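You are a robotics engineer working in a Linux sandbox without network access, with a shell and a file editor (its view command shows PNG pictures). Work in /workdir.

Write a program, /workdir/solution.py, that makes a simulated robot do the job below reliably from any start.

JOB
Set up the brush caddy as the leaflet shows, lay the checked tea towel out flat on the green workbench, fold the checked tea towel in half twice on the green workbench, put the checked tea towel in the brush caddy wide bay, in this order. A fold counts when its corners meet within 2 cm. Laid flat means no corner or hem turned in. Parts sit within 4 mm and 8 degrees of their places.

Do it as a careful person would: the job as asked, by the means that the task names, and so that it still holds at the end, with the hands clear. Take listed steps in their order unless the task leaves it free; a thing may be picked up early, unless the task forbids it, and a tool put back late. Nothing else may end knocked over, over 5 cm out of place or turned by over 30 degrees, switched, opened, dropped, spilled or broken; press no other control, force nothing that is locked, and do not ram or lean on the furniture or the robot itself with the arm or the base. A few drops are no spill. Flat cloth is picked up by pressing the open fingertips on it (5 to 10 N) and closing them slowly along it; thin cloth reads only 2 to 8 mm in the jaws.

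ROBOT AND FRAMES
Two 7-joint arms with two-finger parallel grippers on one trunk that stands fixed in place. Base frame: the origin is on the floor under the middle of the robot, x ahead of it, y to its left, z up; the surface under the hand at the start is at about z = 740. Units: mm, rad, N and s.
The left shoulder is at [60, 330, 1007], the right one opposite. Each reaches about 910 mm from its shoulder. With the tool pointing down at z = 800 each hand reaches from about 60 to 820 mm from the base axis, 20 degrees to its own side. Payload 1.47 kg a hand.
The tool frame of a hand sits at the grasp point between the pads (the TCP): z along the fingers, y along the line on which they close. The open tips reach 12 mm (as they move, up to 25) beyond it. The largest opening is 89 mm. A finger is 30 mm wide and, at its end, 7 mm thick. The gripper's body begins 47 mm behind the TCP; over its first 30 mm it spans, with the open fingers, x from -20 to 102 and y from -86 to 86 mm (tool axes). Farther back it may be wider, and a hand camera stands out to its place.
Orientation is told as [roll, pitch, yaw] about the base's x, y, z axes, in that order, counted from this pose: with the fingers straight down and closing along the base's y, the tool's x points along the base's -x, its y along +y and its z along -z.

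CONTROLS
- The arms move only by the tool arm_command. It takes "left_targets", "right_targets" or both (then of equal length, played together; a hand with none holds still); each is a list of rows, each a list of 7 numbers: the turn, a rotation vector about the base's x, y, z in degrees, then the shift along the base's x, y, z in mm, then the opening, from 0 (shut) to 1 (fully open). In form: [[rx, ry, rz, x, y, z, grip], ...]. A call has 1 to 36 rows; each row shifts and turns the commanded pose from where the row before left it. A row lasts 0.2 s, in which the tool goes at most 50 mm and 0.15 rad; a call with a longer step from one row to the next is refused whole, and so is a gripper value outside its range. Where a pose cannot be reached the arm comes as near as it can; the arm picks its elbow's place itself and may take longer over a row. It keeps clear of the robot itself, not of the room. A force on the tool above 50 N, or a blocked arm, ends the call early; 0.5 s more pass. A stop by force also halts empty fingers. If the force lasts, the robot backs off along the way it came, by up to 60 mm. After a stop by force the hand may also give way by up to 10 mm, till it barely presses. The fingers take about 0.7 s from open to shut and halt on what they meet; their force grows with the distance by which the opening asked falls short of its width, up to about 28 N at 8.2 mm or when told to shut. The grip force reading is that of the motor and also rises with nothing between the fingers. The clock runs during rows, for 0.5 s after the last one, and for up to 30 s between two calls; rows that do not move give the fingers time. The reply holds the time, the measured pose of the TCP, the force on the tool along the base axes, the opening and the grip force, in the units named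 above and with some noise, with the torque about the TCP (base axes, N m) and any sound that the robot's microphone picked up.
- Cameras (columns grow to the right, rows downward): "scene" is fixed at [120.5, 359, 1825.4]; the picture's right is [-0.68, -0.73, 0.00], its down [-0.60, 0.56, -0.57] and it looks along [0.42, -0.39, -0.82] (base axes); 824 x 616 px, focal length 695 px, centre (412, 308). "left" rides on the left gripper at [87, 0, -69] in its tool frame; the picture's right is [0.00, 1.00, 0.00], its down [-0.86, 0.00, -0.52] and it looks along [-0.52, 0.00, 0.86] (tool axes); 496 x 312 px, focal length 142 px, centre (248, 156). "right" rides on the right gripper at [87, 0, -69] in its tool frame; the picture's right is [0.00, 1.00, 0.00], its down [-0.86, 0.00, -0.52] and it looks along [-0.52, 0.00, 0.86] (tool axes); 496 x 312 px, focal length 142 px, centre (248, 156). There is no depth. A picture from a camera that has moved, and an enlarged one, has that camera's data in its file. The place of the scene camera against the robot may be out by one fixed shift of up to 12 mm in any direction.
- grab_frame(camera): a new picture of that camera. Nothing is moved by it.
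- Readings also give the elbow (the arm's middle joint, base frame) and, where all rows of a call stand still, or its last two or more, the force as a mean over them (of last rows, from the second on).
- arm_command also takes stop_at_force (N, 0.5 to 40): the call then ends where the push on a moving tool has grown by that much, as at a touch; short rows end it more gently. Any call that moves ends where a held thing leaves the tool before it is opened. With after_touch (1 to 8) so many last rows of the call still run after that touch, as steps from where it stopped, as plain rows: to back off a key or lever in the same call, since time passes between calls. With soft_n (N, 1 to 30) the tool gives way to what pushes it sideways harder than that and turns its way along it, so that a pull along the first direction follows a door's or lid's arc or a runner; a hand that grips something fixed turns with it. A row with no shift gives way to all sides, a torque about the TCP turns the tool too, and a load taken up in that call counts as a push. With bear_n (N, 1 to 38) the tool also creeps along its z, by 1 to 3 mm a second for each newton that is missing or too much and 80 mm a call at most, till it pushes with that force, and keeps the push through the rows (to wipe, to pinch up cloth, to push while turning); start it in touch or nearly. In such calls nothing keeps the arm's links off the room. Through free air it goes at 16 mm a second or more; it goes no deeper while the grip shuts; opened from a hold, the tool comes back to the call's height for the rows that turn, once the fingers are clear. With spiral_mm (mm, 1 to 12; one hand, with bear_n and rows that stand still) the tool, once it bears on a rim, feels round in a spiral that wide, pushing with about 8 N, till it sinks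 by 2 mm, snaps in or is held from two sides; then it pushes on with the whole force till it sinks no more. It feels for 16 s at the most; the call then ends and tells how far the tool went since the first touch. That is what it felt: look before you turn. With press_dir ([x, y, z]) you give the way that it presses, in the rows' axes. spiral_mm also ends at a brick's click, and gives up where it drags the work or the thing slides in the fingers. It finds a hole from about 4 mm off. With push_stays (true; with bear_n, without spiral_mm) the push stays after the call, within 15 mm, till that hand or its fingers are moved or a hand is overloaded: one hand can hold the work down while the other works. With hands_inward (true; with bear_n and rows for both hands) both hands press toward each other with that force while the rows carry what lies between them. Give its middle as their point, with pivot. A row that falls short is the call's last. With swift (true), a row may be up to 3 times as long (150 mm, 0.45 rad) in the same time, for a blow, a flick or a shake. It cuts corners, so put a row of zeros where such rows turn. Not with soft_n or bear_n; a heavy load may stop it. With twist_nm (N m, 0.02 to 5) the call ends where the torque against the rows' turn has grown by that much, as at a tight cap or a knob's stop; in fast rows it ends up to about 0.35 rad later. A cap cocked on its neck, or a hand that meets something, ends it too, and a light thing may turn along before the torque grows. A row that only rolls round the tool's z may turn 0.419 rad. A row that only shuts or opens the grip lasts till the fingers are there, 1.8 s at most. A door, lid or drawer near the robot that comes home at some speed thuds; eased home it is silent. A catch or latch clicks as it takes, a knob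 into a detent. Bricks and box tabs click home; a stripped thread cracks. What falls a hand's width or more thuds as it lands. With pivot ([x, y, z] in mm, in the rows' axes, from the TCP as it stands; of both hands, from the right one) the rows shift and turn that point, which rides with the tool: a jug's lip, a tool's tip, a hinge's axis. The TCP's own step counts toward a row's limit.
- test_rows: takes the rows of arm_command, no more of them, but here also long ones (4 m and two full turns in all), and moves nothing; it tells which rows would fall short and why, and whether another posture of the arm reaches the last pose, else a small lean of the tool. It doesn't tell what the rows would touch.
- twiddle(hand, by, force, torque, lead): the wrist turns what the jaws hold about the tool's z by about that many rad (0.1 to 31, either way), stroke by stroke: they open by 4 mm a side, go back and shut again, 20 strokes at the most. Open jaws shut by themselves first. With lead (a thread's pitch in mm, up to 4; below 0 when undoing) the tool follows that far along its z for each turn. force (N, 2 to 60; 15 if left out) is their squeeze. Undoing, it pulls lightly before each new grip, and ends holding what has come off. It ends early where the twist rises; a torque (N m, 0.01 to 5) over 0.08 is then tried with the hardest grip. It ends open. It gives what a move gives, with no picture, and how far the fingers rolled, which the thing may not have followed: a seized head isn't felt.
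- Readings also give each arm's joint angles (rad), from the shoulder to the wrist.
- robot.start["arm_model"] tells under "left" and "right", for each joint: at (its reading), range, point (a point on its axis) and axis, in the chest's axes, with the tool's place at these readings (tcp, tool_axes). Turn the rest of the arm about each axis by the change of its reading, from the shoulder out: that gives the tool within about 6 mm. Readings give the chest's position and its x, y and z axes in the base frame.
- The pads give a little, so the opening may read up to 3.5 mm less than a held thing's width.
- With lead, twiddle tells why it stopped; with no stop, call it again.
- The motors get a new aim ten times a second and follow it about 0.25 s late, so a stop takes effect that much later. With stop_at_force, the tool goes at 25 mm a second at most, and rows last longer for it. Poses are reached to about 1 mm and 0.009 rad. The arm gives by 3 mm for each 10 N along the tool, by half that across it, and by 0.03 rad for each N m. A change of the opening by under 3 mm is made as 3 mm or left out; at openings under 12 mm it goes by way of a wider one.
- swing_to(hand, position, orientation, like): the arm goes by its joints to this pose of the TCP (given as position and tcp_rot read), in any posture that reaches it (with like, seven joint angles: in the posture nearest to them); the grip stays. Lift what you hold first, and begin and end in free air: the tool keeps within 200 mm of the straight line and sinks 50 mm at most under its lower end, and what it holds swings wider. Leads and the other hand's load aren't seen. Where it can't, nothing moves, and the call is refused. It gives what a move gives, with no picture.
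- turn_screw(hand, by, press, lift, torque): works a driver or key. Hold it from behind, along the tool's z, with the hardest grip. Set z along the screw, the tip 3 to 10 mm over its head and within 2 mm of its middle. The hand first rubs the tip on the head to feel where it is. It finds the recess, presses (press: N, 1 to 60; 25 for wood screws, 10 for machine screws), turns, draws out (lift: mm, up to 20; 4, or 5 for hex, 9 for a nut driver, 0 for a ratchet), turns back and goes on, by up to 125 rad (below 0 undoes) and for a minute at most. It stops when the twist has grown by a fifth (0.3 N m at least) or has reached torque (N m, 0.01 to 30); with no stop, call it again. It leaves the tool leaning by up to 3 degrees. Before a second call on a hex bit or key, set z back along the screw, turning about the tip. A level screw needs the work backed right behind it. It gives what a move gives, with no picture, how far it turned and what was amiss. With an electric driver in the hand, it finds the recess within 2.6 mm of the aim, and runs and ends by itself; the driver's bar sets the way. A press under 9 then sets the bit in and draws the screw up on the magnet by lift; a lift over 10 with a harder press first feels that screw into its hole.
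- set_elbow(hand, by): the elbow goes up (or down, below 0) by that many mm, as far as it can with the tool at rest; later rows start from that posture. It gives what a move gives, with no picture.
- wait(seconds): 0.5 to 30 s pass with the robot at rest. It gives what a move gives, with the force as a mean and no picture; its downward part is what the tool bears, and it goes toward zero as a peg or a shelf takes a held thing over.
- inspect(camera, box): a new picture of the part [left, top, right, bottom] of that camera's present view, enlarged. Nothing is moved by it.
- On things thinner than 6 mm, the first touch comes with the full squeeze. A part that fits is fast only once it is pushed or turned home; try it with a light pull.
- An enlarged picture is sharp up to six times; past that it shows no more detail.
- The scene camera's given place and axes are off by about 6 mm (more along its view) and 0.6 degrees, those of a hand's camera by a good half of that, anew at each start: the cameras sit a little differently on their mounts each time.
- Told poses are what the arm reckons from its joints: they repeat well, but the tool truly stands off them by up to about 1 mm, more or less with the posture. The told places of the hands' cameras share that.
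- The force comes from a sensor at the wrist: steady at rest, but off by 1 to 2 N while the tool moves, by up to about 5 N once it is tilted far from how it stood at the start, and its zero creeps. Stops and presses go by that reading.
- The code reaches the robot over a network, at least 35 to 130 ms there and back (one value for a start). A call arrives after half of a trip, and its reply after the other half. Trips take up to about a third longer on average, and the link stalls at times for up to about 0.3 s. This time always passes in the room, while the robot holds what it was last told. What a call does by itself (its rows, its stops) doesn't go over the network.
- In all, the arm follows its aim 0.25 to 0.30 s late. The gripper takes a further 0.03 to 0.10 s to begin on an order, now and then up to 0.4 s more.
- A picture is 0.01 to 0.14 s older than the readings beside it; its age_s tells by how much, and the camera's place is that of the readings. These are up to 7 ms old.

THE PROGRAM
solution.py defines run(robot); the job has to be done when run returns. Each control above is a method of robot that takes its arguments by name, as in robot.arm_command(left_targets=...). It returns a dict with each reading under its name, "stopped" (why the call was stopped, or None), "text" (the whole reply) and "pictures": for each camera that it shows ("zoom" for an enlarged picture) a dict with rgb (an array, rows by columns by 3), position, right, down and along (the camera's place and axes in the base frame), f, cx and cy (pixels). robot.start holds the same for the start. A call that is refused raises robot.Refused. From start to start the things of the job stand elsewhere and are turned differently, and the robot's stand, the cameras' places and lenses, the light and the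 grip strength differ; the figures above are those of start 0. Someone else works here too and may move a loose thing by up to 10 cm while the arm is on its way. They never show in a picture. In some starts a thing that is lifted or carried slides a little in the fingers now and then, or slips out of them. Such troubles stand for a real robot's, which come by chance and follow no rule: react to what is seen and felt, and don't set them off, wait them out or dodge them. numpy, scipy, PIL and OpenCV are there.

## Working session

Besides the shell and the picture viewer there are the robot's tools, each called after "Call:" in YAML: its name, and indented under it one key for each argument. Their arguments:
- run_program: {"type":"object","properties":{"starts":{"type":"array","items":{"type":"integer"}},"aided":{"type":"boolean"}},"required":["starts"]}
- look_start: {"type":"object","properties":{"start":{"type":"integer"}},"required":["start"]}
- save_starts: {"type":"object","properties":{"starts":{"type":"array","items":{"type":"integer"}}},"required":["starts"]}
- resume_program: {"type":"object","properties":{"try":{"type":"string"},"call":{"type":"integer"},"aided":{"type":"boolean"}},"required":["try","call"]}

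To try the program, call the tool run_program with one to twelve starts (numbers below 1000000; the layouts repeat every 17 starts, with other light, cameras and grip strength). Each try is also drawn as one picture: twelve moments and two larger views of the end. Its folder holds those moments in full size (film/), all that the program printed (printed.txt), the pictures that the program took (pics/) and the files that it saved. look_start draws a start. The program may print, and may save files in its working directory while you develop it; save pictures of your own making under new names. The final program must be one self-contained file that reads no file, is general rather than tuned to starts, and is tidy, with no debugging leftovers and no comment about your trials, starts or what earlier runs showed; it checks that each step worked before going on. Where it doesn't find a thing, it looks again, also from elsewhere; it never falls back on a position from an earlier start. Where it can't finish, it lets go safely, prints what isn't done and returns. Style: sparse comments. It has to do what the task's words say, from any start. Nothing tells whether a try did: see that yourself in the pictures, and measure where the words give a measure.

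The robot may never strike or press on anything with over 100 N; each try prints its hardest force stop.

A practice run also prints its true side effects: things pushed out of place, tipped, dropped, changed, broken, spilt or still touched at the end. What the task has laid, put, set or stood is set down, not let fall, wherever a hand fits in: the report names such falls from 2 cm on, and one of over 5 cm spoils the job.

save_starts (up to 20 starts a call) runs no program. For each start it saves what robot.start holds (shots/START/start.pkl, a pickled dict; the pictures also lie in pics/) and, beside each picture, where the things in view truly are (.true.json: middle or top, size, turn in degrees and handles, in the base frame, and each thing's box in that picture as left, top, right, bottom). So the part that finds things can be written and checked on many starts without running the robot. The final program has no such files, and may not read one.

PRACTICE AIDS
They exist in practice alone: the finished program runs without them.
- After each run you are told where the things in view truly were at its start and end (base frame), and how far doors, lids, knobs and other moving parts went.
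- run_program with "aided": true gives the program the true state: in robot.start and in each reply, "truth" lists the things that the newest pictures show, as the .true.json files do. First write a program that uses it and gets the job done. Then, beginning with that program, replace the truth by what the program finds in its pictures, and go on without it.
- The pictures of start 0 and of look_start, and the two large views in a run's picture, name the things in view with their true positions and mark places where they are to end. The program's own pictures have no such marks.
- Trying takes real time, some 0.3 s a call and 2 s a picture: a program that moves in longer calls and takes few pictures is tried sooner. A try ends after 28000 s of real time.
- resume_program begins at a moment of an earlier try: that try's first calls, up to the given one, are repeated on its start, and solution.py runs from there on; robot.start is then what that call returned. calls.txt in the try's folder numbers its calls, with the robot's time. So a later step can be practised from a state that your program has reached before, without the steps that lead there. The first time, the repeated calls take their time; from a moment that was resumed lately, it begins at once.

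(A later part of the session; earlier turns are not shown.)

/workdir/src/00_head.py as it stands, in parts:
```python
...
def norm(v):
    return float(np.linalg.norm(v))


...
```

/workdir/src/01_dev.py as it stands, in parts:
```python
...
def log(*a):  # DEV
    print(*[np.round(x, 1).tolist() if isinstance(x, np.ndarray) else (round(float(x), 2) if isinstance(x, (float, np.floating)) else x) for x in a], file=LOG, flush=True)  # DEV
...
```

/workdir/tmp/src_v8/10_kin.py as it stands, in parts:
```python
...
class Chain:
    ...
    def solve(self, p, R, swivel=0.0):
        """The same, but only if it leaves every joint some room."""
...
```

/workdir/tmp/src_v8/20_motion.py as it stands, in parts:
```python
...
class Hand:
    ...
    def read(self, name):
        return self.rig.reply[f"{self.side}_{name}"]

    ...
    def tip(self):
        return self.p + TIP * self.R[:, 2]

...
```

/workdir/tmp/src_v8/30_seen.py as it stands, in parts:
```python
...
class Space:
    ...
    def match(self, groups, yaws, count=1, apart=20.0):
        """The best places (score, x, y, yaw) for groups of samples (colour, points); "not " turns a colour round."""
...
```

```bash
cd /workdir; cat seq.py; grep -E '^(MARK|PINCH|SPAN|SPY|TOWEL|ENDS)' runs/088_start84/log.txt | cut -c1-170 | head -70
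```

```text
import sys,glob,cv2,numpy as np
"""seq.py run 'start:from-to ...' size"""
rows=[]; S=int(sys.argv[3]) if len(sys.argv)>3 else 330
for spec in sys.argv[2].split():
    s,r=spec.split(':'); a,b=map(int,r.split('-')); ims=[]
    for k in range(a,b+1):
        im=cv2.imread(f'runs/{sys.argv[1]}_start{s}/top{k:02d}.png')
        if im is None: continue
        im=im[-450:,:450]; c=np.zeros((450,450,3),np.uint8); c[-im.shape[0]:,:im.shape[1]]=im; ims.append(cv2.resize(c,(S,S),interpolation=cv2.INTER_AREA))
    if not ims: continue
    cv2.putText(ims[0],s+':'+str(a),(2,16),0,.6,(255,255,255),2); rows.append(ims)
N=max(map(len,rows))
cv2.imwrite('tmp/m.png',np.vstack([np.hstack(r+[r[0]*0]*(N-len(r))) for r in rows]))
TOWEL [[402, -338, 741], [380, -446, 741], [416, -550, 741], [407, -407, 778]] 0.19 799.0 [110.0, 110.0, 148.0, 78.0]
ENDS [403.5, -338.0] 0.29 [416.2, -550.7] 0.04
MARK draw
TOWEL [[390, -244, 741], [371, -418, 741], [381, -579, 742], [450, -376, 744]] 0.34 778.0 [175.0, 161.0, 214.0, 145.0]
ENDS [390.3, -244.0] 0.25 [379.1, -579.5] 0.2
MARK tri
PINCH right [392.7, -559.8, 742.6] 57.98 0.44 2.4 27.9
PINCH left [395.7, -280.6, 743.9] 137.68 0.6 7.9 4.8
SPAN 407.7
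SPY hung 69 [[394, -248, 1039], [397, -449, 888], [394, -695, 1074], [406, -489, 911]] 0.13 [251, 448, 273, 308, 47, 263] 2.0 2.4
TOWEL [[306, -238, 741], [473, -434, 741], [282, -661, 744], [473, -485, 741]] 0.47 760.0 [257.0, 297.0, 260.0, 298.0]
PINCH right [444.4, -478.4, 743.6] 119.92 0.23 3.3 22.8
MARK open
SPAN 267.9
SPY hung 74 [[402, -253, 1041], [405, -512, 1027], [388, -582, 822], [406, -550, 1054]] 0.13 [259, 395, 297, 217, 47, 235] 2.0 3.3
TOWEL [[569, -247, 743], [584, -508, 741], [331, -577, 751], [576, -549, 741]] 0.41 771.0 [261.0, 262.0, 247.0, 302.0]
ENDS [567.3, -247.9] -0.7 [335.6, -578.5] -0.7
MARK draw
TOWEL [[391, -235, 747], [585, -421, 741], [381, -642, 745], [598, -467, 741]] 0.48 767.0 [269.0, 301.0, 279.0, 311.0]
ENDS [389.5, -234.4] -0.7 [384.9, -638.7] -0.7
MARK tri
PINCH right [395.1, -616.4, 741.1] 67.09 0.13 3.3 21.6
PINCH left [396.5, -258.6, 742.4] 100.9 0.42 3.3 28.0
SPAN 408.93
SPY hung 83 [[385, -250, 1053], [400, -446, 914], [395, -700, 1079], [401, -489, 908]] 0.12 [241, 451, 280, 303, 43, 272] 3.3 3.3
TOWEL [[293, -246, 747], [471, -446, 741], [269, -673, 742], [476, -492, 744]] 0.46 766.0 [268.0, 304.0, 275.0, 307.0]
PINCH right [427.7, -505.3, 744.9] 124.22 0.11 3.5 21.6
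MARK open
SPAN 277.95
SPY hung 88 [[395, -247, 1053], [407, -516, 1017], [395, -585, 841], [408, -555, 1032]] 0.12 [272, 399, 309, 189, 42, 194] 2.9 3.5
TOWEL [[551, -249, 741], [538, -513, 741], [344, -596, 741], [583, -555, 744]] 0.37 775.0 [264.0, 211.0, 243.0, 308.0]
ENDS [550.6, -251.5] -0.7 [348.8, -594.5] -0.7
MARK draw
TOWEL [[385, -240, 747], [525, -464, 741], [385, -644, 741], [591, -472, 745]] 0.42 770.0 [264.0, 228.0, 268.0, 310.0]
ENDS [385.4, -239.4] -0.7 [388.7, -638.5] -0.7
MARK tri
PINCH right [397.3, -616.4, 741.9] 72.08 0.49 3.3 27.7
PINCH left [392.8, -263.7, 742.3] 105.25 0.7 3.3 27.5
SPAN 401.42
SPY hung 97 [[385, -247, 1060], [395, -444, 914], [395, -694, 1067], [412, -488, 911]] 0.13 [245, 447, 285, 293, 47, 259] 3.3 3.3
TOWEL [[296, -246, 754], [476, -451, 741], [285, -673, 748], [479, -493, 747]] 0.46 767.0 [273.0, 293.0, 265.0, 307.0]
PINCH right [427.4, -503.7, 744.0] 124.27 0.37 3.5 23.7
MARK open
SPAN 273.61
SPY hung 102 [[394, -245, 1062], [390, -513, 1006], [403, -596, 856], [405, -552, 1033]] 0.11 [274, 407, 309, 172, 50, 182] 3.3 3.5
TOWEL [[549, -249, 744], [523, -513, 741], [368, -604, 750], [588, -550, 741]] 0.33 772.0 [265.0, 180.0, 227.0, 304.0]
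ENDS [550.1, -250.9] -0.7 [370.7, -603.4] -0.7
MARK draw
TOWEL [[387, -240, 749], [506, -479, 741], [385, -641, 747], [584, -469, 744]] 0.39 773.0 [267.0, 202.0, 263.0, 302.0]
ENDS [386.7, -239.5] -0.7 [386.4, -637.5] -0.7
MARK tri
PINCH right [392.8, -615.1, 741.3] 73.51 0.0 3.3 27.9
PINCH left [394.4, -263.9, 742.2] 103.53 0.44 3.3 28.4
SPAN 407.96
SPY hung 111 [[386, -249, 1059], [389, -452, 916], [394, -699, 1070], [407, -488, 909]] 0.12 [248, 450, 283, 291, 41, 266] 3.3 3.3
TOWEL [[296, -247, 753], [476, -452, 741], [282, -676, 744], [481, -494, 746]] 0.46 768.0 [273.0, 296.0, 270.0, 309.0]
PINCH right [428.1, -506.8, 744.4] 128.29 0.21 3.5 17.6
MARK open
SPAN 272.81
SPY hung 116 [[394, -247, 1059], [385, -511, 1005], [415, -587, 854], [421, -552, 1054]] 0.13 [270, 398, 306, 172, 73, 203] 3.3 3.3
TOWEL [[543, -247, 741], [527, -508, 741], [373, -610, 750], [589, -546, 745]] 0.35 773.0 [261.0, 185.0, 225.0, 303.0]
ENDS [545.6, -250.6] -0.7 [373.0, -610.5] -0.7
MARK draw
TOWEL [[387, -239, 746], [514, -470, 751], [389, -641, 747], [582, -467, 747]] 0.41 774.0 [264.0, 212.0, 260.0, 300.0]
ENDS [386.2, -239.2] -0.7 [388.5, -640.7] -0.7
MARK tri
PINCH right [394.7, -616.8, 741.2] 79.24 0.11 3.3 27.9
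PINCH left [394.4, -263.9, 742.1] 105.31 0.29 3.5 28.0
SPAN 409.54
SPY hung 125 [[385, -248, 1057], [389, -448, 922], [395, -699, 1073], [414, -484, 914]] 0.13 [241, 451, 277, 293, 45, 268] 3.3 3.3
```

```bash
cd /workdir; python3 seq.py 088 "84:1-15" 330
```

```text
(no output)
```

View /workdir/tmp/m.png

```text
read_image /workdir/tmp/m.png failed: ret.returncode=1, ret.stderr=b'convert: the picture is 4950x330 pixels; each side may be at most 4096\n'
```

```bash
cd /workdir; python3 seq.py 088 "84:2-6 84:7-11 78:3-7 82:3-7" 340
```

```text
(no output)
```

View /workdir/tmp/m.png

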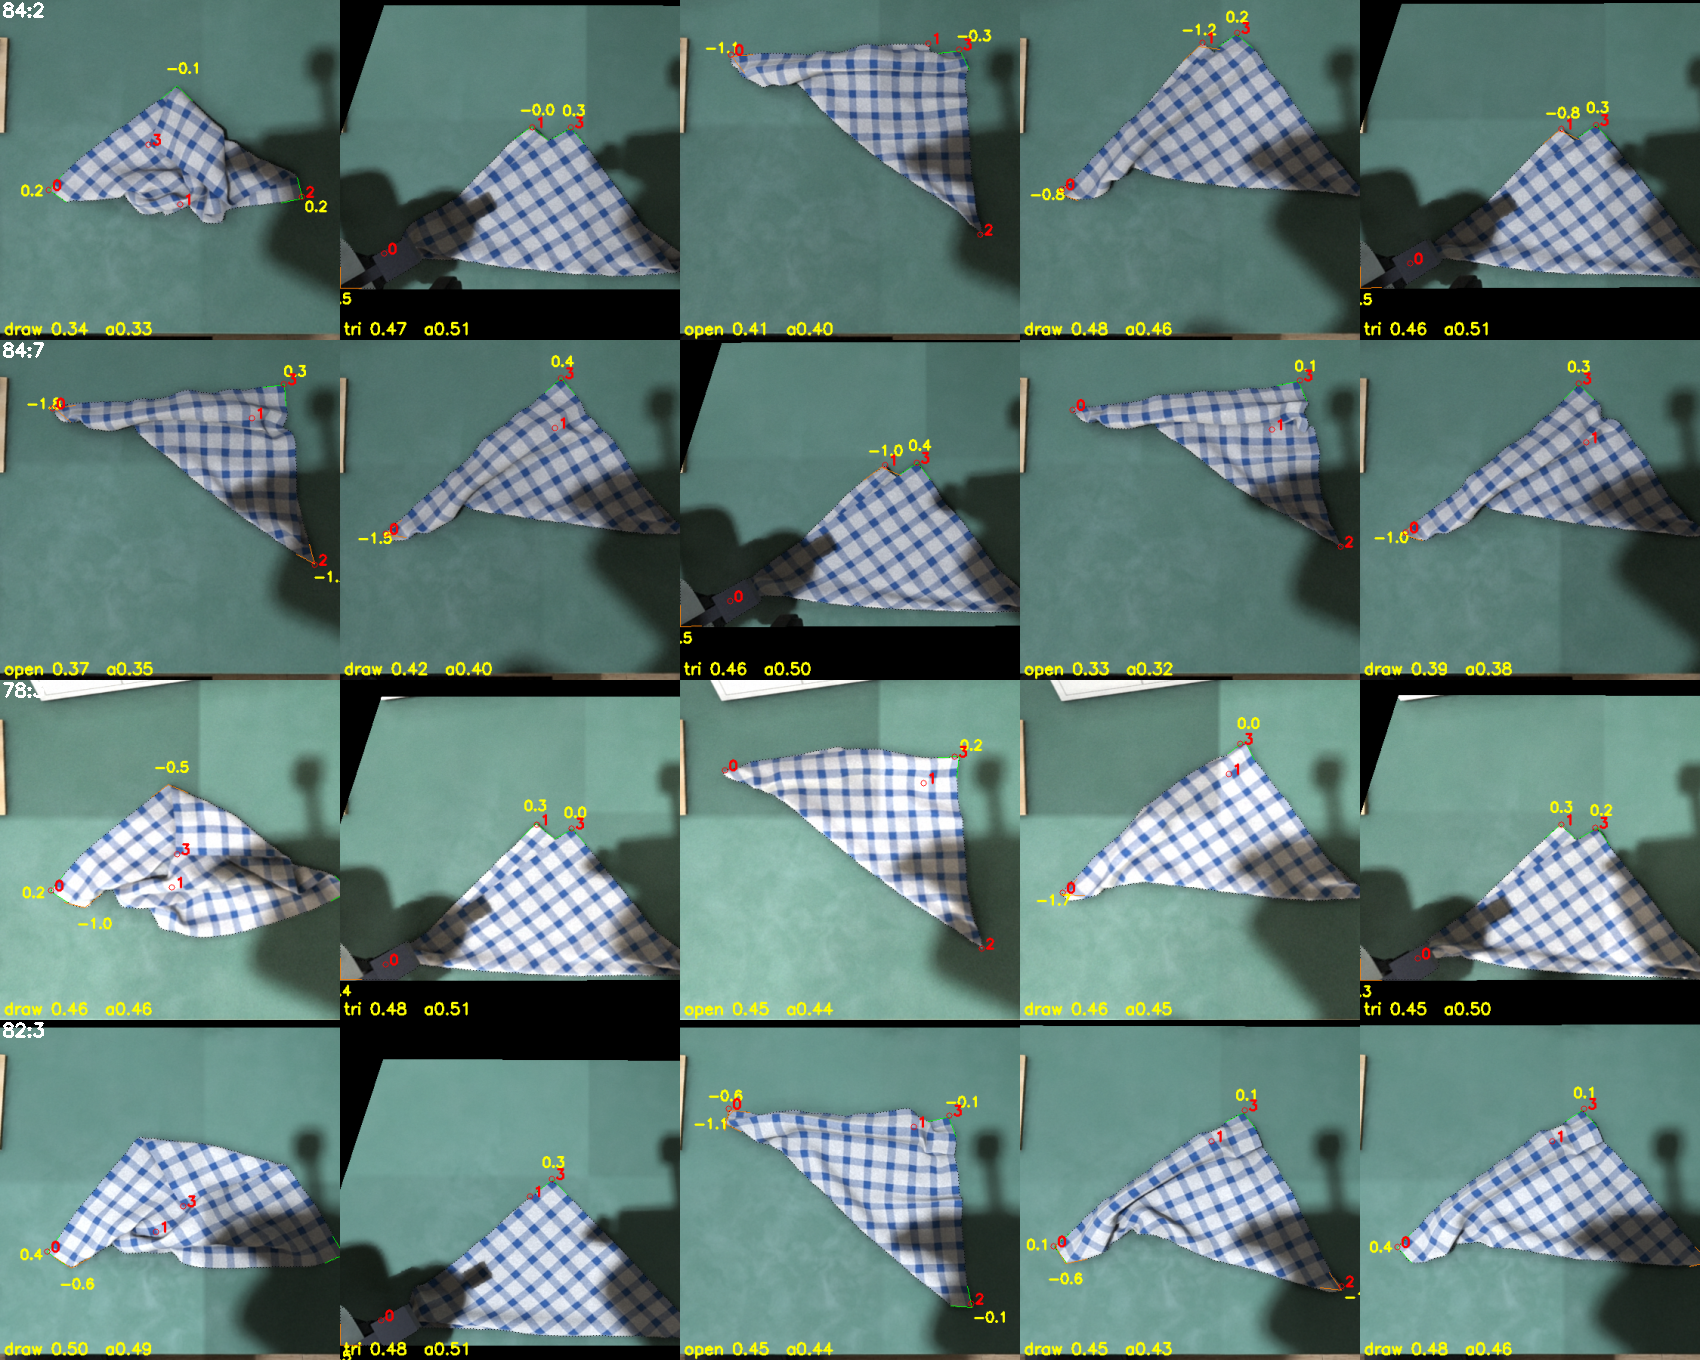

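```bash
cd /workdir; cat > tmp/apex.py <<'EOF'
import sys,glob,re,ast,numpy as np
for d in sorted(sum([glob.glob(f'/workdir/runs/{r}_*') for r in sys.argv[1].split()],[])):
    L=open(d+'/log.txt').read().split('\n')
    for i,l in enumerate(L):
        if l.startswith('MARK open'):
            j=max(k for k in range(i) if L[k].startswith('TOWEL'))
            C=np.array(ast.literal_eval(L[j][6:L[j].index(']]')+2]),float)
            P=[k for k in range(j,i) if L[k].startswith('PINCH')]
            m=re.match(r'PINCH right (\[.*?\]) (\S+) (\S+) (\S+) (\S+)',L[P[-1]]); tip=np.array(ast.literal_eval(m[1]))
            head=np.argmax(C[:,1]); ap=[(head+1)%4,(head+3)%4]; other=(head+2)%4
            out=[]
            for a in ap:
                u=(C[head]-C[a])[:2]; u/=np.linalg.norm(u); v=(C[other]-C[a])[:2]; v/=np.linalg.norm(v)
                out.append((a,np.linalg.solve(np.array([u,v]).T,(tip-C[a])[:2]).round().astype(int).tolist(),int(C[a,2]-740)))
            nxt=next((x for x in L[i:] if x.startswith('FOUR')),'FOUR ?').split()[1]
            spy=next((x for x in L[i:] if x.startswith('SPY')),'')
            S=np.array(ast.literal_eval(spy[spy.index('[['):spy.index(']]')+2])) if spy else None
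            print(d.split('/')[-1],out,'n',len(P),'z',tip[2],'jaw',m[4],m[5],'up',[a for a in ap if S is not None and S[a,2]>960],'->',nxt)
EOF
python3 tmp/apex.py "087 088"
```

```text
087_start1 [(np.int64(1), [20, 23], 18), (np.int64(3), [-20, -35], 1)] n 1 z 743.4 jaw 7.2 19.5 up [np.int64(1)] -> 0.75
087_start10 [(np.int64(1), [-13, 53], 11), (np.int64(3), [25, 20], 2)] n 1 z 743.6 jaw 6.7 3.8 up [np.int64(3)] -> 0.88
087_start10 [(np.int64(1), [-10, 38], 1), (np.int64(3), [20, 12], 1)] n 1 z 743.3 jaw 5.1 4.8 up [np.int64(1), np.int64(3)] -> 0.42
087_start10 [(np.int64(1), [-3, 34], 1), (np.int64(3), [20, 14], 1)] n 1 z 743.3 jaw 2.9 28.1 up [np.int64(1), np.int64(3)] -> 0.41
087_start11 [(np.int64(1), [11, 34], 8), (np.int64(3), [29, 19], 1)] n 1 z 743.6 jaw 2.2 24.8 up [np.int64(3)] -> 0.83
087_start12 [(np.int64(1), [-41, 22], 1), (np.int64(3), [22, 19], 1)] n 1 z 743.7 jaw 6.7 4.9 up [np.int64(3)] -> 0.82
087_start13 [(np.int64(1), [-44, 31], 1), (np.int64(3), [23, 19], 1)] n 1 z 743.8 jaw 6.0 3.5 up [np.int64(3)] -> 0.69
087_start16 [(np.int64(1), [17, 21], 4), (np.int64(3), [79, -83], 3)] n 1 z 744.2 jaw 2.6 28.2 up [np.int64(1)] -> 0.64
087_start16 [(np.int64(1), [21, 11], 1), (np.int64(3), [-348, -351], 1)] n 1 z 744.4 jaw 2.6 20.2 up [np.int64(1)] -> 0.64
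087_start16 [(np.int64(1), [15, 13], 1), (np.int64(3), [-63, -116], 13)] n 1 z 744.6 jaw 2.9 26.3 up [np.int64(1)] -> 0.64
087_start16 [(np.int64(1), [15, 14], 1), (np.int64(3), [-100, -161], 1)] n 1 z 744.4 jaw 8.3 24.2 up [np.int64(1)] -> 0.62
087_start16 [(np.int64(1), [25, 26], 1), (np.int64(3), [-132, -212], 1)] n 1 z 743.9 jaw 8.3 24.9 up [np.int64(1)] -> 0.6
087_start2 [(np.int64(1), [23, 21], 4), (np.int64(3), [39, -56], 6)] n 1 z 743.1 jaw 2.4 20.6 up [np.int64(1)] -> 0.66
087_start4 [(np.int64(1), [23, 20], 14), (np.int64(3), [-53, -49], 1)] n 1 z 742.8 jaw 2.4 27.5 up [np.int64(1)] -> 0.73
087_start5 [(np.int64(1), [-1, 27], 3), (np.int64(3), [23, 21], 1)] n 1 z 743.2 jaw 2.4 27.9 up [np.int64(3)] -> 0.88
087_start7 [(np.int64(1), [20, 22], 12), (np.int64(3), [1, -126], 1)] n 1 z 742.7 jaw 2.5 17.7 up [np.int64(1)] -> 0.76
087_start8 [(np.int64(1), [-2, -6], 1), (np.int64(3), [19, 18], 1)] n 1 z 743.7 jaw 2.4 26.5 up [np.int64(3)] -> 0.88
087_start9 [(np.int64(1), [10, 33], 6), (np.int64(3), [30, 17], 1)] n 1 z 743.5 jaw 4.8 6.4 up [np.int64(1), np.int64(3)] -> 0.43
087_start9 [(np.int64(1), [27, 14], 1), (np.int64(3), [42, -21], 2)] n 1 z 743.7 jaw 2.4 27.9 up [np.int64(1), np.int64(3)] -> 0.53
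087_start9 [(np.int64(1), [17, 17], 1), (np.int64(3), [43, -14], 1)] n 1 z 743.5 jaw 2.4 27.7 up [np.int64(1), np.int64(3)] -> 0.53
087_start9 [(np.int64(1), [22, 21], 1), (np.int64(3), [37, -25], 1)] n 1 z 743.7 jaw 2.9 4.8 up [np.int64(1)] -> 0.64
088_start68 [(np.int64(1), [-28, 22], 1), (np.int64(3), [26, 22], 1)] n 1 z 742.1 jaw 2.4 28.2 up [np.int64(3)] -> 0.81
088_start68 [(np.int64(1), [29, 63], 1), (np.int64(3), [33, 44], 1)] n 1 z 743.1 jaw 5.5 6.2 up [np.int64(1), np.int64(3)] -> 0.34
088_start69 [(np.int64(1), [24, 24], 8), (np.int64(3), [-8840, -8868], 2)] n 1 z 742.6 jaw 2.2 28.1 up [np.int64(1)] -> 0.72
088_start70 [(np.int64(1), [23, 22], 4), (np.int64(3), [41, -17], 1)] n 1 z 744.1 jaw 2.4 26.9 up [np.int64(1)] -> 0.73
088_start71 [(np.int64(1), [-1, 34], 5), (np.int64(3), [21, 19], 1)] n 1 z 743.9 jaw 8.7 27.6 up [np.int64(3)] -> 0.89
088_start73 [(np.int64(1), [-16, 23], 1), (np.int64(3), [23, 20], 1)] n 1 z 748.8 jaw 2.5 28.3 up [np.int64(3)] -> 0.84
088_start74 [(np.int64(1), [-24, 50], 11), (np.int64(3), [24, 21], 1)] n 1 z 743.3 jaw 2.2 28.1 up [np.int64(3)] -> 0.74
088_start78 [(np.int64(1), [-1, 52], 9), (np.int64(3), [23, 20], 1)] n 1 z 745.0 jaw 6.8 4.3 up [np.int64(1), np.int64(3)] -> 0.44
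088_start78 [(np.int64(1), [5, 79], 1), (np.int64(3), [28, 48], 2)] n 1 z 745.1 jaw 5.3 4.7 up [np.int64(1), np.int64(3)] -> 0.47
088_start78 [(np.int64(1), [-18, 52], 1), (np.int64(3), [23, 44], 1)] n 1 z 745.3 jaw 5.6 5.1 up [np.int64(1), np.int64(3)] -> 0.36
088_start78 [(np.int64(1), [-11, 46], 1), (np.int64(3), [26, 48], 1)] n 1 z 743.9 jaw 4.0 3.6 up [np.int64(3)] -> 0.74
088_start79 [(np.int64(1), [27, 23], 10), (np.int64(3), [-38, -54], 1)] n 1 z 743.0 jaw 2.3 23.8 up [np.int64(1)] -> 0.6
088_start81 [(np.int64(1), [-40, 37], 2), (np.int64(3), [22, 20], 1)] n 1 z 743.9 jaw 2.4 25.6 up [np.int64(3)] -> 0.71
088_start82 [(np.int64(1), [-11, 24], 1), (np.int64(3), [23, 23], 1)] n 1 z 743.3 jaw 7.7 2.8 up [np.int64(1), np.int64(3)] -> 0.44
088_start82 [(np.int64(1), [-50, 13], 1), (np.int64(3), [19, 48], 1)] n 1 z 742.9 jaw 2.4 17.2 up [np.int64(3)] -> 0.77
088_start83 [(np.int64(1), [21, 16], 15), (np.int64(3), [-68, -109], 1)] n 1 z 743.4 jaw 8.4 4.7 up [np.int64(1)] -> 0.76
088_start84 [(np.int64(1), [-7, 51], 1), (np.int64(3), [25, 20], 1)] n 1 z 743.6 jaw 3.3 22.8 up [np.int64(1), np.int64(3)] -> 0.4
088_start84 [(np.int64(1), [-7, 72], 1), (np.int64(3), [22, 47], 4)] n 1 z 744.9 jaw 3.5 21.6 up [np.int64(1), np.int64(3)] -> 0.35
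088_start84 [(np.int64(1), [2, 72], 1), (np.int64(3), [27, 48], 7)] n 1 z 744.0 jaw 3.5 23.7 up [np.int64(1), np.int64(3)] -> 0.32
088_start84 [(np.int64(1), [0, 73], 1), (np.int64(3), [26, 50], 6)] n 1 z 744.4 jaw 3.5 17.6 up [np.int64(1), np.int64(3)] -> 0.34
088_start84 [(np.int64(1), [1, 69], 1), (np.int64(3), [25, 47], 7)] n 1 z 745.0 jaw 3.5 21.9 up [np.int64(1), np.int64(3)] -> 0.33
088_start84 [(np.int64(1), [18, 71], 1), (np.int64(3), [38, 46], 9)] n 1 z 743.8 jaw 3.5 23.6 up [np.int64(1), np.int64(3)] -> 0.34
```

```bash
cd /workdir; python3 seq.py 088 "70:3-8 70:9-14 70:15-20 70:21-24" 300; grep -E '^(MARK|HEM|FOUR|TROUBLE)' runs/088_start70/log.txt | cut -c1-120 | awk '/^MARK/{print prev, $0; prev=""; next}{prev=prev " " $0}'
```

```text
 FOUR 0.2 [3.8, 3.5, 3.8, 3.2] heap MARK draw
 FOUR 0.36 [3.8, 2.4, 2.5, 3.8] draw MARK tri
 MARK open
 FOUR 0.73 [4.7, 4.7, 0.9, 1.0] unfurl MARK far
 FOUR 0.76 [3.8, 2.9, 0.5, 2.1] far MARK near
 FOUR 0.78 [3.8, 3.8, 1.8, 2.7] near HEM [293.6, -585.9] 0.32 [556.2, -559.4] 0.23 84.24 MARK turn
 FOUR 0.77 [3.3, 3.8, 1.4, 0.9] turn HEM [271.1, -539.3] -0.19 [535.9, -543.6] 0.37 90.93 MARK turn
 FOUR 0.76 [1.0, 2.4, 3.8, 1.0] turn HEM [566.0, -291.7] 0.39 [305.0, -251.9] 0.19 -81.34 MARK turn
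 FOUR 0.79 [2.9, 3.8, 0.6, 0.7] turn MARK draw
 FOUR 0.61 [2.0, 3.9, 6.4, 6.4] draw HEM [377.2, -642.5] 0.18 [549.4, -441.7] 0.1 40.62 MARK turn
 FOUR 0.62 [3.8, 3.8, 6.4, 6.4] turn HEM [289.8, -236.8] -0.03 [326.3, -548.5] 0.08 173.33 MARK turn
 FOUR 0.64 [3.6, 1.3, 3.8, 3.6] turn HEM [561.4, -294.0] 0.42 [296.9, -287.5] 0.13 -88.6 MARK turn
 FOUR 0.64 [3.2, 2.5, 2.1, 3.2] turn MARK draw
 FOUR 0.56 [1.7, 4.3, 4.3, 4.1] draw HEM [536.9, -462.2] 0.01 [376.0, -237.2] -0.29 -35.57 MARK turn
 FOUR 0.57 [4.1, 4.6, 4.6, 1.4] turn HEM [515.9, -489.3] 0.06 [493.2, -212.6] -0.66 -4.69 MARK rehang
 FOUR 0.73 [2.8, 2.8, 0.5, 3.8] rehang MARK far
 FOUR 0.87 [0.9, 0.3, 1.3, 3.8] far MARK near
 FOUR 0.88 [1.2, 0.4, 1.3, 3.8] near HEM [254.1, -366.6] 0.45 [390.6, -631.3] 0.42 152.73 MARK turn
 FOUR 0.72 [3.8, 3.7, 2.8, 1.9] turn HEM [352.4, -562.7] 0.32 [607.6, -461.6] 0.23 68.38 MARK turn
 FOUR 0.76 [1.9, 3.8, 1.3, 1.9] turn HEM [536.3, -513.2] 0.44 [550.9, -258.0] 0.46 3.27 MARK rehang
 FOUR 0.83 [3.8, 1.1, 0.6, 0.7] rehang MARK far
 TROUBLE the hand did not get to the towel FOUR 0.83 [3.8, 1.0, 1.5, 1.5] failed HEM [285.6, -223.5] 0.17 [275.4, -518.7] 0.29 -178.01 MARK turn[ WARN:0@0.151] global loadsave.cpp:275 findDecoder imread_('runs/088_start70/top24.png'): can't open/read file: check file path/integrity
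```

View /workdir/tmp/m.png

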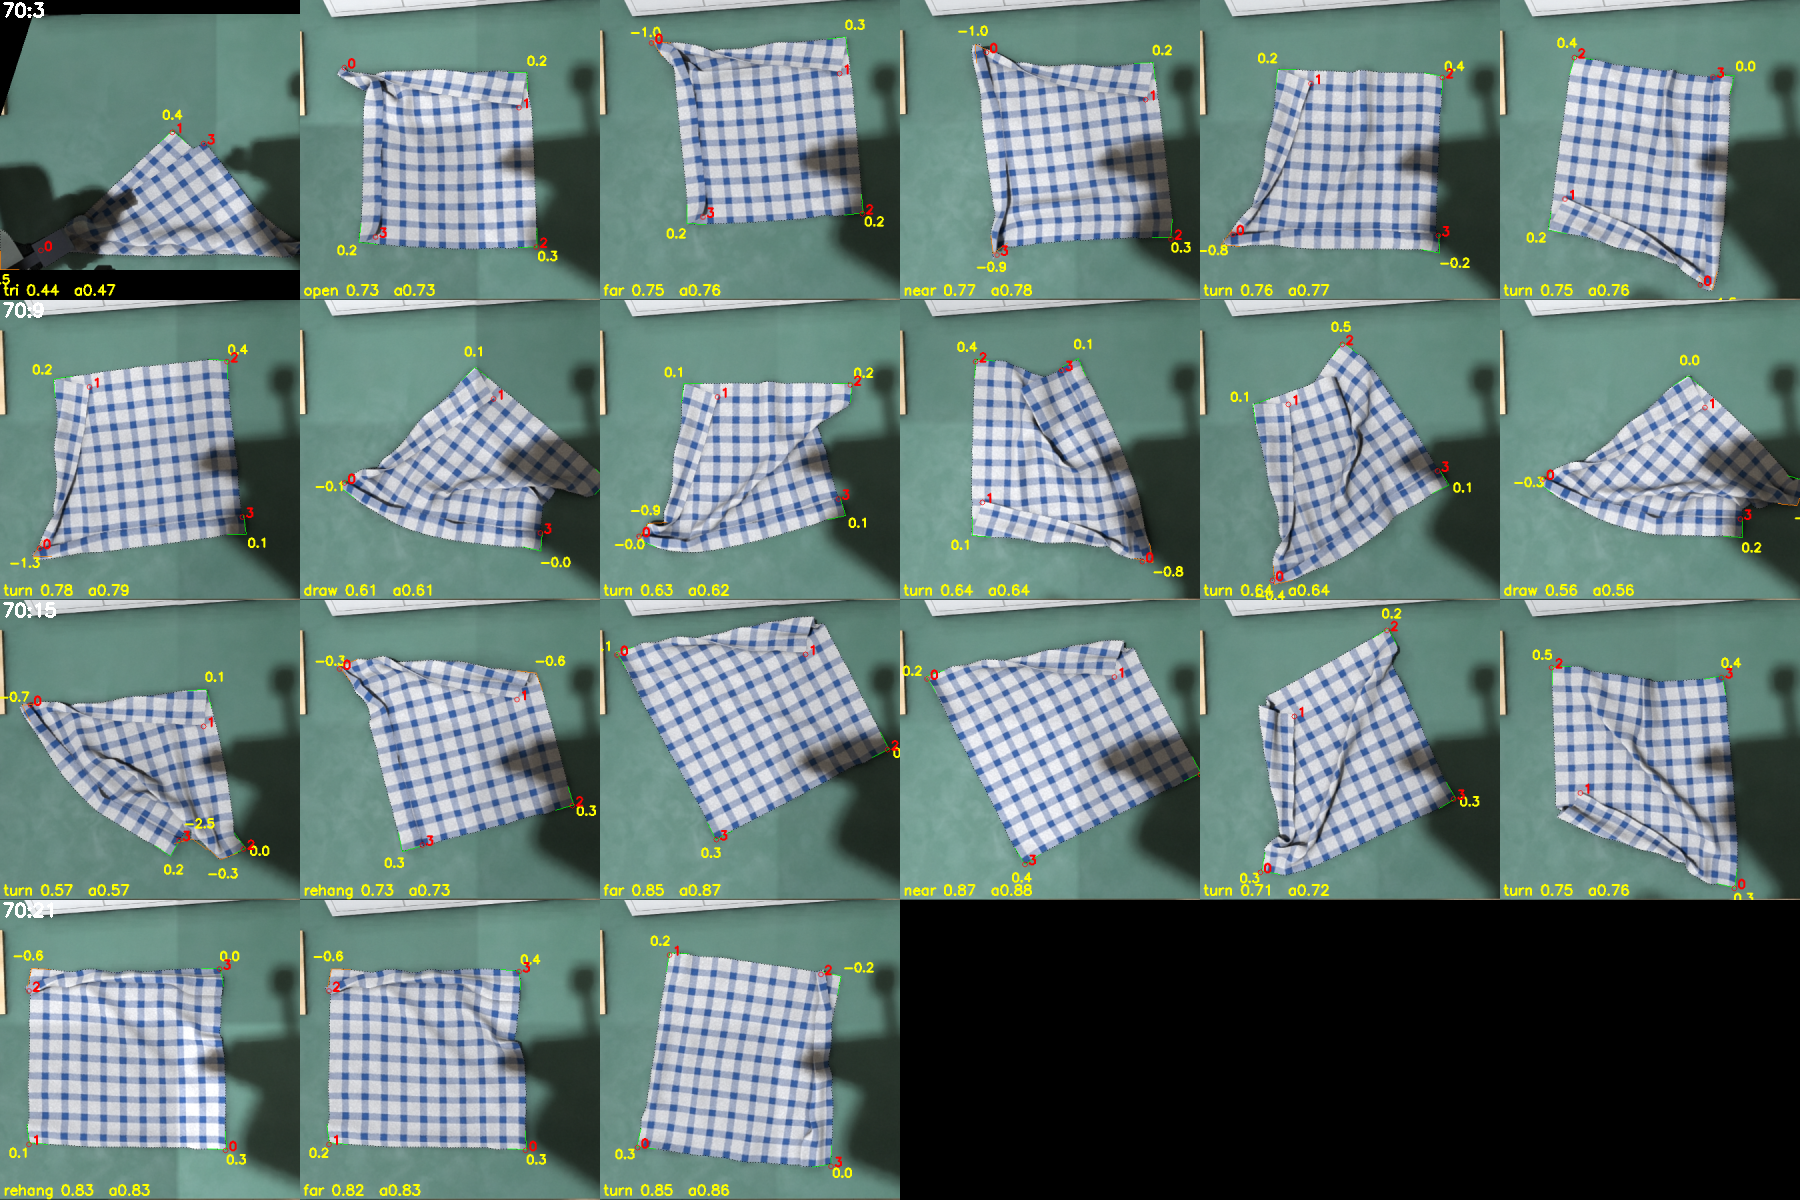

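```bash
cd /workdir; python3 seq.py 088 "82:9-14 82:15-20 82:21-23 83:3-8" 300; for s in 82 83; do grep -E '^(MARK|HEM|FOUR|TROUBLE|TOWEL)' runs/088_start$s/log.txt | awk '/^TOWEL/{gsub(/[][,]/,""); z=($4-740) "/" ($7-740) "/" ($10-740) "/" ($13-740) " o" $14; next} /^MARK/{print z, prev, $0; prev=""; next}{prev=prev " " $0}' | cut -c1-150 | tail -18; done
```

```text
1/1/8/1 o0.48  MARK open
1/10/14/1 o0.45  FOUR 0.44 [3.8, 3.8, 2.0, 1.3] unfurl MARK draw
1/9/14/1 o0.45  FOUR 0.43 [3.8, 6.8, 6.8, 1.6] fetch MARK draw
2/7/6/1 o0.48  FOUR 0.46 [1.7, 3.8, 3.8, 1.7] draw MARK tri
1/1/17/1 o0.5  MARK open
1/20/6/1 o0.78  FOUR 0.77 [2.9, 3.8, 1.0, 1.3] unfurl MARK far
1/20/5/1 o0.89  FOUR 0.9 [2.6, 3.8, 0.9, 3.8] far MARK near
1/15/4/1 o0.98  FOUR 0.99 [1.6, 0.6, 0.8, 3.8] near HEM [639.8, -238.3] 0.3 [346.9, -241.6] 0.38 -90.64 MARK turn
1/15/-29/-16 o0.92  FOUR 0.87 [0.7, 0.7, 0.4, 0.6] turn HEM [584.5, -539.0] 0.4 [570.2, -243.7] 0.44 -2.76 MARK rehang
1/14/4/1 o0.83  FOUR 0.83 [3.8, 1.7, 3.8, 0.8] rehang MARK far
1/8/4/1 o0.91  FOUR 0.91 [3.8, 0.7, 3.8, 1.5] far MARK near
1/6/4/1 o0.97  FOUR 0.98 [3.8, 1.9, 0.3, 1.2] near HEM [316.6, -207.0] 0.27 [310.0, -506.0] 0.3 -178.73 MARK turn
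-35/10/4/1 o0.93  FOUR 0.88 [0.9, 0.7, 0.7, 1.0] turn HEM [596.5, -263.8] 0.36 [308.6, -224.1] 0.25 -82.13 MARK turn
-40/5/4/1 o0.9  FOUR 0.85 [0.4, 0.3, 0.3, 0.4] turn HEM [577.4, -533.0] 0.42 [564.9, -237.2] 0.29 -2.41 MARK rehang
1/16/3/1 o0.81  FOUR 0.81 [0.6, 0.7, 1.2, 3.8] rehang MARK far
1/15/1/1 o0.87  FOUR 0.87 [0.9, 0.7, 1.4, 1.2] far MARK near
1/9/6/1 o0.93  FOUR 0.93 [2.4, 0.5, 0.5, 2.4] near MARK far
1/9/3/2 o0.93  FOUR 0.95 [0.8, 0.4, 0.4, 0.8] far MARK far
1/1/1/3 o0.19  TROUBLE the handle slipped out FOUR 0.19 [3.5, 7.7, 7.7, 3.8] heap MARK draw
5/1/2/3 o0.27  FOUR 0.27 [4.5, 4.5, 3.8, 3.8] draw MARK tri
9/15/11/1 o0.48  MARK open
1/9/9/16 o0.76  FOUR 0.76 [3.8, 3.8, 1.4, 3.8] unfurl MARK far
1/7/9/16 o0.79  FOUR 0.79 [3.8, 3.8, 1.6, 3.0] far MARK near
8/8/6/23 o0.93  FOUR 0.94 [1.8, 1.3, 0.7, 1.8] near MARK far
1/9/5/23 o0.97  FOUR 0.98 [0.7, 0.7, 0.4, 0.4] far MARK fold1
4/1/10/27 o0.51  MARK spin
4/1/10/27 o0.51  MARK fold2
12/10/1/27 o0.26  MARK restore
12/10/1/27 o0.26  MARK stow[ WARN:0@0.101] global loadsave.cpp:275 findDecoder imread_('runs/088_start82/top23.png'): can't open/read file: check file path/integrity
```

View /workdir/tmp/m.png

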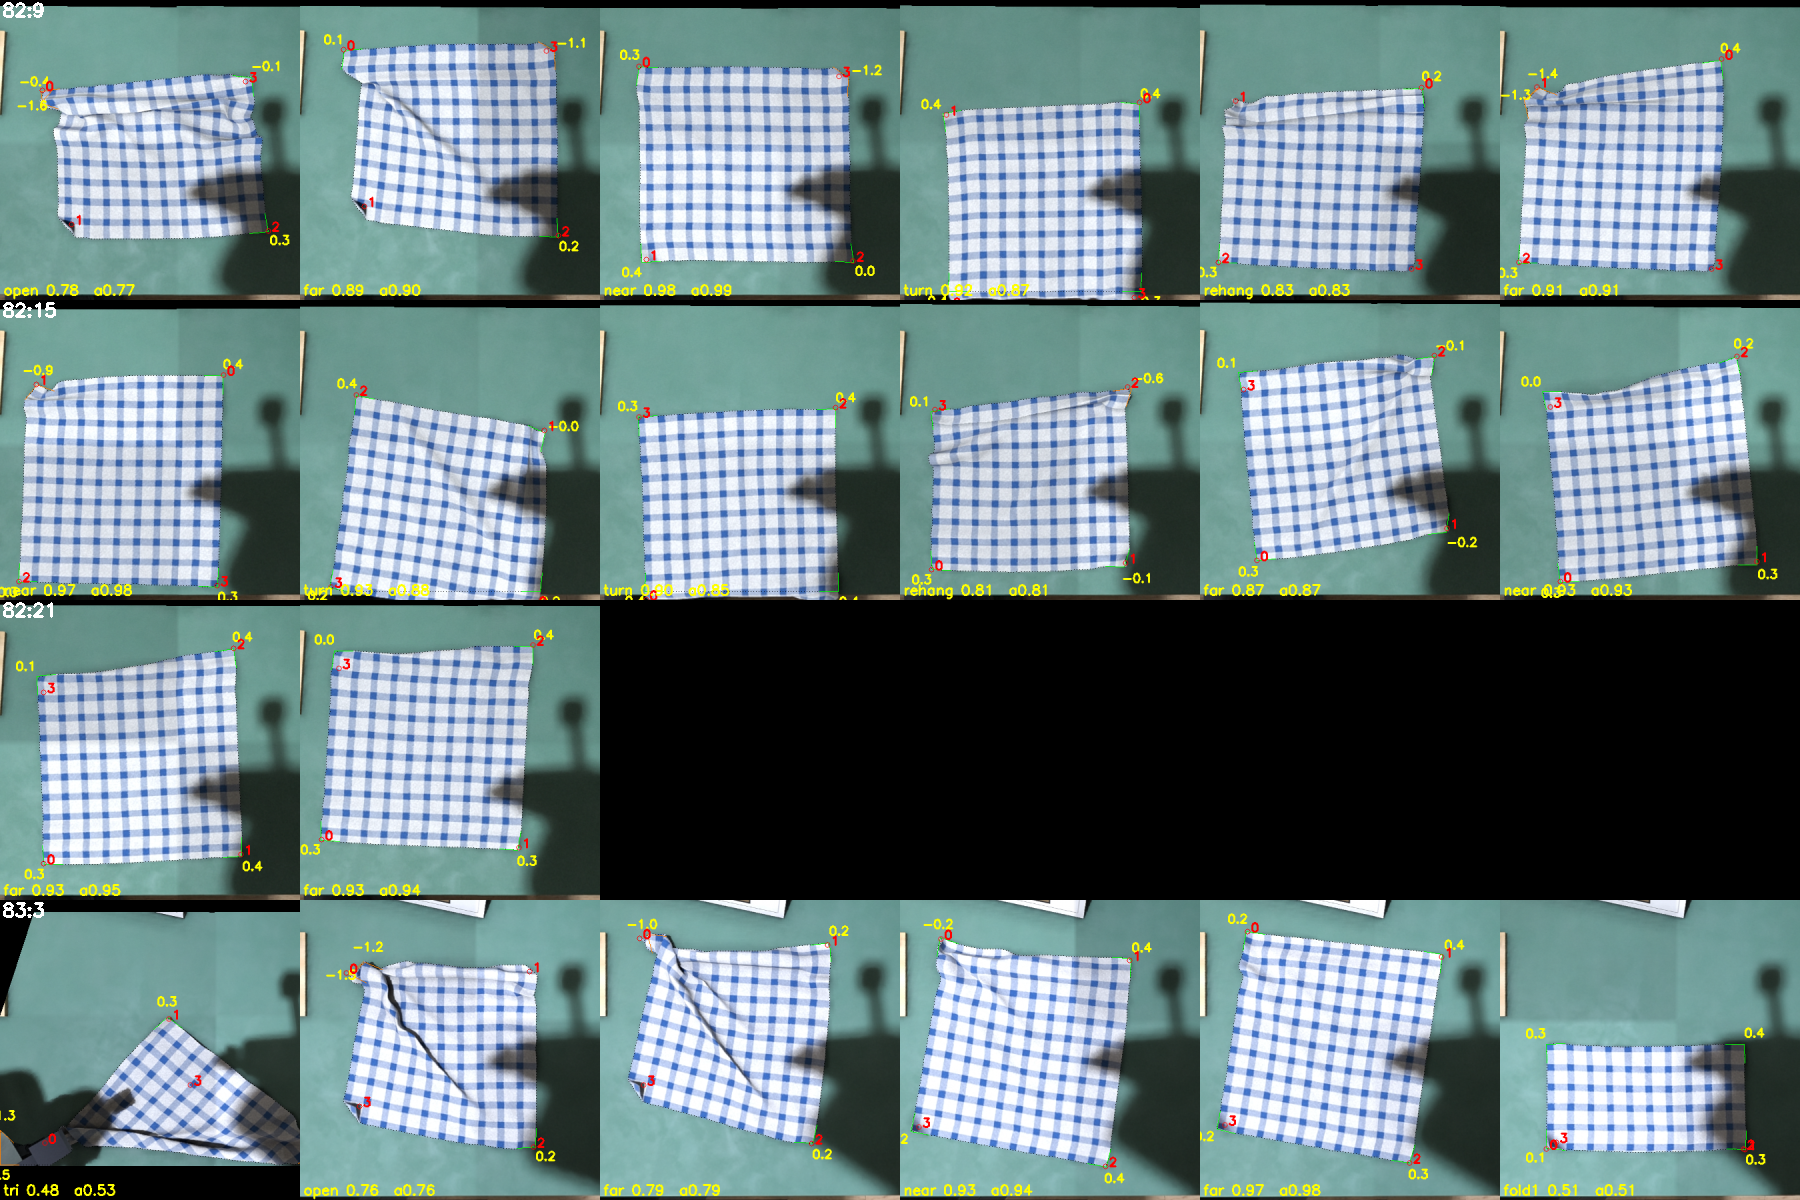

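```bash
cd /workdir; cat > tmp/ears.py <<'EOF'
import sys,glob,re,ast,numpy as np
for d in sorted(sum([glob.glob(f'/workdir/runs/{r}_*') for r in sys.argv[1].split()],[])):
    seq=[]; mark=None
    for l in open(d+'/log.txt'):
        if l.startswith('MARK'): mark=l.split()[1]
        if l.startswith('TOWEL'):
            C=np.array(ast.literal_eval(l[6:l.index(']]')+2]),float); o=float(l[l.index(']]')+2:].split()[0]); seq.append((mark,C,o))
    def inset(C,k):
        a,b,c=C[k-1,:2],C[k-2,:2],C[(k+1)%4,:2]; ideal=a+c-b; u=(b-ideal)/np.linalg.norm(b-ideal); return (C[k,:2]-ideal)@u
    for (m0,C0,o0),(m1,C1,o1) in zip(seq,seq[1:]):
        if m1 in('far','near') and o1>0.8:
            order=np.argsort(C0[:,0]); ks=order[:2] if m1=='near' else order[2:]
            for k in ks:
                if k in(1,3) and max(C0[k,2],C1[k,2])>751: print(d.split('/')[-1],m1,'ear',k,'z',int(C0[k,2]-740),'->',int(C1[k,2]-740),'inset %d -> %d'%(inset(C0,k),inset(C1,k)),o0,o1)
EOF
python3 tmp/ears.py "07? 08?"
```

```text
077_start4 far ear 1 z 13 -> 14 inset 23 -> 2 0.88 0.94
077_start4 far ear 3 z 13 -> 17 inset -2 -> -31 0.87 0.96
077_start4 far ear 3 z 16 -> 17 inset 0 -> -26 0.72 0.96
087_start1 near ear 1 z 13 -> 11 inset -4 -> 2 0.9 0.96
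088_start73 far ear 3 z 12 -> 9 inset 12 -> 0 0.98 0.99
088_start78 near ear 1 z 12 -> 19 inset 34 -> 11 0.85 0.98
088_start82 near ear 1 z 20 -> 15 inset 38 -> -16 0.89 0.98
088_start82 far ear 1 z 14 -> 8 inset 29 -> 47 0.83 0.91
088_start82 near ear 1 z 15 -> 9 inset 0 -> -37 0.87 0.93
088_start83 near ear 3 z 16 -> 23 inset 75 -> 19 0.79 0.93
```

```bash
cd /workdir; grep -n -A22 'MARK fold1' runs/088_start81/log.txt | grep -v DUET | cut -c1-220 | head -5;  awk '/MARK fold1/{f=1} f&&/TROUBLE/{print; exit} f' runs/088_start81/log.txt | cut -c1-260 | tail -22; echo; grep -B5 'TROUBLE the hand did not' runs/088_start70/log.txt | cut -c1-260
```

```text
631:MARK fold1
632-CARRY 850.0 100.0
633-   . 756.0 rt1210 r 13 [485.0, -517.1, 865.7] y-94 l0 j3 -0.3 F [-0.4, -0.4, 0.2] g 42.8 0.0  
634-   . 756.8 rt1211 r 1 [486.0, -516.4, 866.1] y-94 l0 j3 -0.3 F [-0.3, -0.4, 0.3] g 43.2 0.1  
635-   . 758.1 rt1212 r 0 [485.0, -517.9, 866.6] y-95 l0 j3 0.1 F [-0.4, -0.5, 0.4] g 43.2 0.0 {'swing': [-0.529, 0.12, 0.112, 2.208, -0.016, 0.819, -1.895]} 
CARRY 850.0 100.0
   . 756.0 rt1210 r 13 [485.0, -517.1, 865.7] y-94 l0 j3 -0.3 F [-0.4, -0.4, 0.2] g 42.8 0.0  
   . 756.8 rt1211 r 1 [486.0, -516.4, 866.1] y-94 l0 j3 -0.3 F [-0.3, -0.4, 0.3] g 43.2 0.1  
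   . 758.1 rt1212 r 0 [485.0, -517.9, 866.6] y-95 l0 j3 0.1 F [-0.4, -0.5, 0.4] g 43.2 0.0 {'swing': [-0.529, 0.12, 0.112, 2.208, -0.016, 0.819, -1.895]} 
   . 759.3 rt1213 r 2 [485.8, -516.7, 785.2] y-95 l0 j3 0.2 F [-0.2, -0.6, 0.2] g 42.8 0.0  
   . 761.1 rt1216 r 1 [485.7, -517.4, 765.9] y-95 l0 j3 0.2 F [-0.3, -0.3, 1.2] g 43.2 0.2 {'stop_at_force': 2.5} stopped in row 1 (right hand): the force on the tool changed by as much as was asked; the commanded pose now lies on the row's line, as far along 
   . 764.2 rt1223 r 8 [487.1, -517.5, 767.0] y-94 l1 j3 0.2 F [-2.0, -0.1, 11.2] g 15.2 2.2 {'bear_n': 11, 'press_dir': [0, 0, -1]} 
   . 770.9 rt1237 r 5 [485.6, -517.0, 767.3] y-94 l0 j3 0.2 F [0.0, -0.6, 0.3] g 2.4 21.3  
PINCH right [485.6, -517.1, 743.8] -94.48 0.29 2.4 21.3
CARRY 850.0 100.0
   . 773.4 rt1242 l 9 [508.1, -248.1, 867.6] y85 l6 j3 0.5 F [0.4, -0.6, 0.8] g 42.4 0.1  
   . 775.0 rt1244 l 1 [505.8, -247.7, 864.6] y85 l6 j3 0.5 F [-0.4, -0.8, -0.2] g 42.4 0.1  
   . 776.1 rt1246 l 2 [506.9, -248.4, 786.4] y85 l6 j3 0.5 F [-0.4, -0.6, -0.1] g 42.4 0.0  
   . 777.9 rt1250 l 1 [507.4, -247.8, 766.5] y85 l6 j3 0.5 F [-0.1, -0.4, 0.3] g 42.8 0.2 {'stop_at_force': 2.5} stopped in row 1 (left hand): the force on the tool changed by as much as was asked; the commanded pose now lies on the row's line, as far along as
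   . 780.9 rt1256 l 8 [506.5, -250.5, 767.5] y85 l6 j3 0.5 F [-3.1, -0.7, 11.7] g 15.2 1.1 {'bear_n': 11, 'press_dir': [0, 0, -1]} 
   . 787.5 rt1272 l 5 [507.1, -249.7, 767.4] y85 l6 j3 0.5 F [-1.6, -0.7, 5.0] g 8.0 6.1  
PINCH left [507.0, -252.3, 744.0] 85.21 6.31 8.0 6.1
DUET [(True, 8), (True, 0)] 58.43
DUET [(True, 6), (True, 0)] 55.72
   . 789.2 rt1277 l 6 [483.7, -257.1, 904.1] y87 l7 j3 0.5 F [-0.1, -0.3, 0.0] g 0.0 16.5  stopped in row 5 (left hand): the held thing left the tool; the commanded pose is now the measured one
   . 789.2 rt1277 r 6 [472.8, -511.5, 906.6] y-93 l0 j3 0.2 F [-0.3, -0.4, 0.3] g 2.4 20.9  stopped in row 5 (left hand): the held thing left the tool; the commanded pose is now the measured one
TROUBLE the hands did not get to their places

   . 1120.7 rt1730 r 2 [522.5, -488.7, 767.6] y-129 l0 j3 0.1 F [-0.1, 0.1, 1.1] g 0.0 22.7 {'stop_at_force': 2.5} stopped in row 2 (right hand): the force on the tool changed by as much as was asked; the commanded pose now lies on the row's line, as far along
CARRY 850.0 80.01
   . 1123.9 rt1735 l 9 [520.1, -248.1, 866.6] y132 l45 j3 -0.1 F [-0.4, 0.6, 2.4] g 0.0 22.0  
   . 1124.7 rt1737 l 1 [520.9, -248.3, 866.6] y132 l45 j3 -0.1 F [-0.6, 0.5, 2.7] g 0.0 21.7  
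   . 1125.9 rt1739 l 2 [521.9, -250.4, 807.7] y132 l45 j3 -0.1 F [-0.2, 0.4, 2.7] g 0.0 21.3  the left forearm leant on something, up to 27 N | stops so far: 1 | stopped in row 2 (left hand): the arm was blocked (forearm on something outside); the commanded po
TROUBLE the hand did not get to the towel
```

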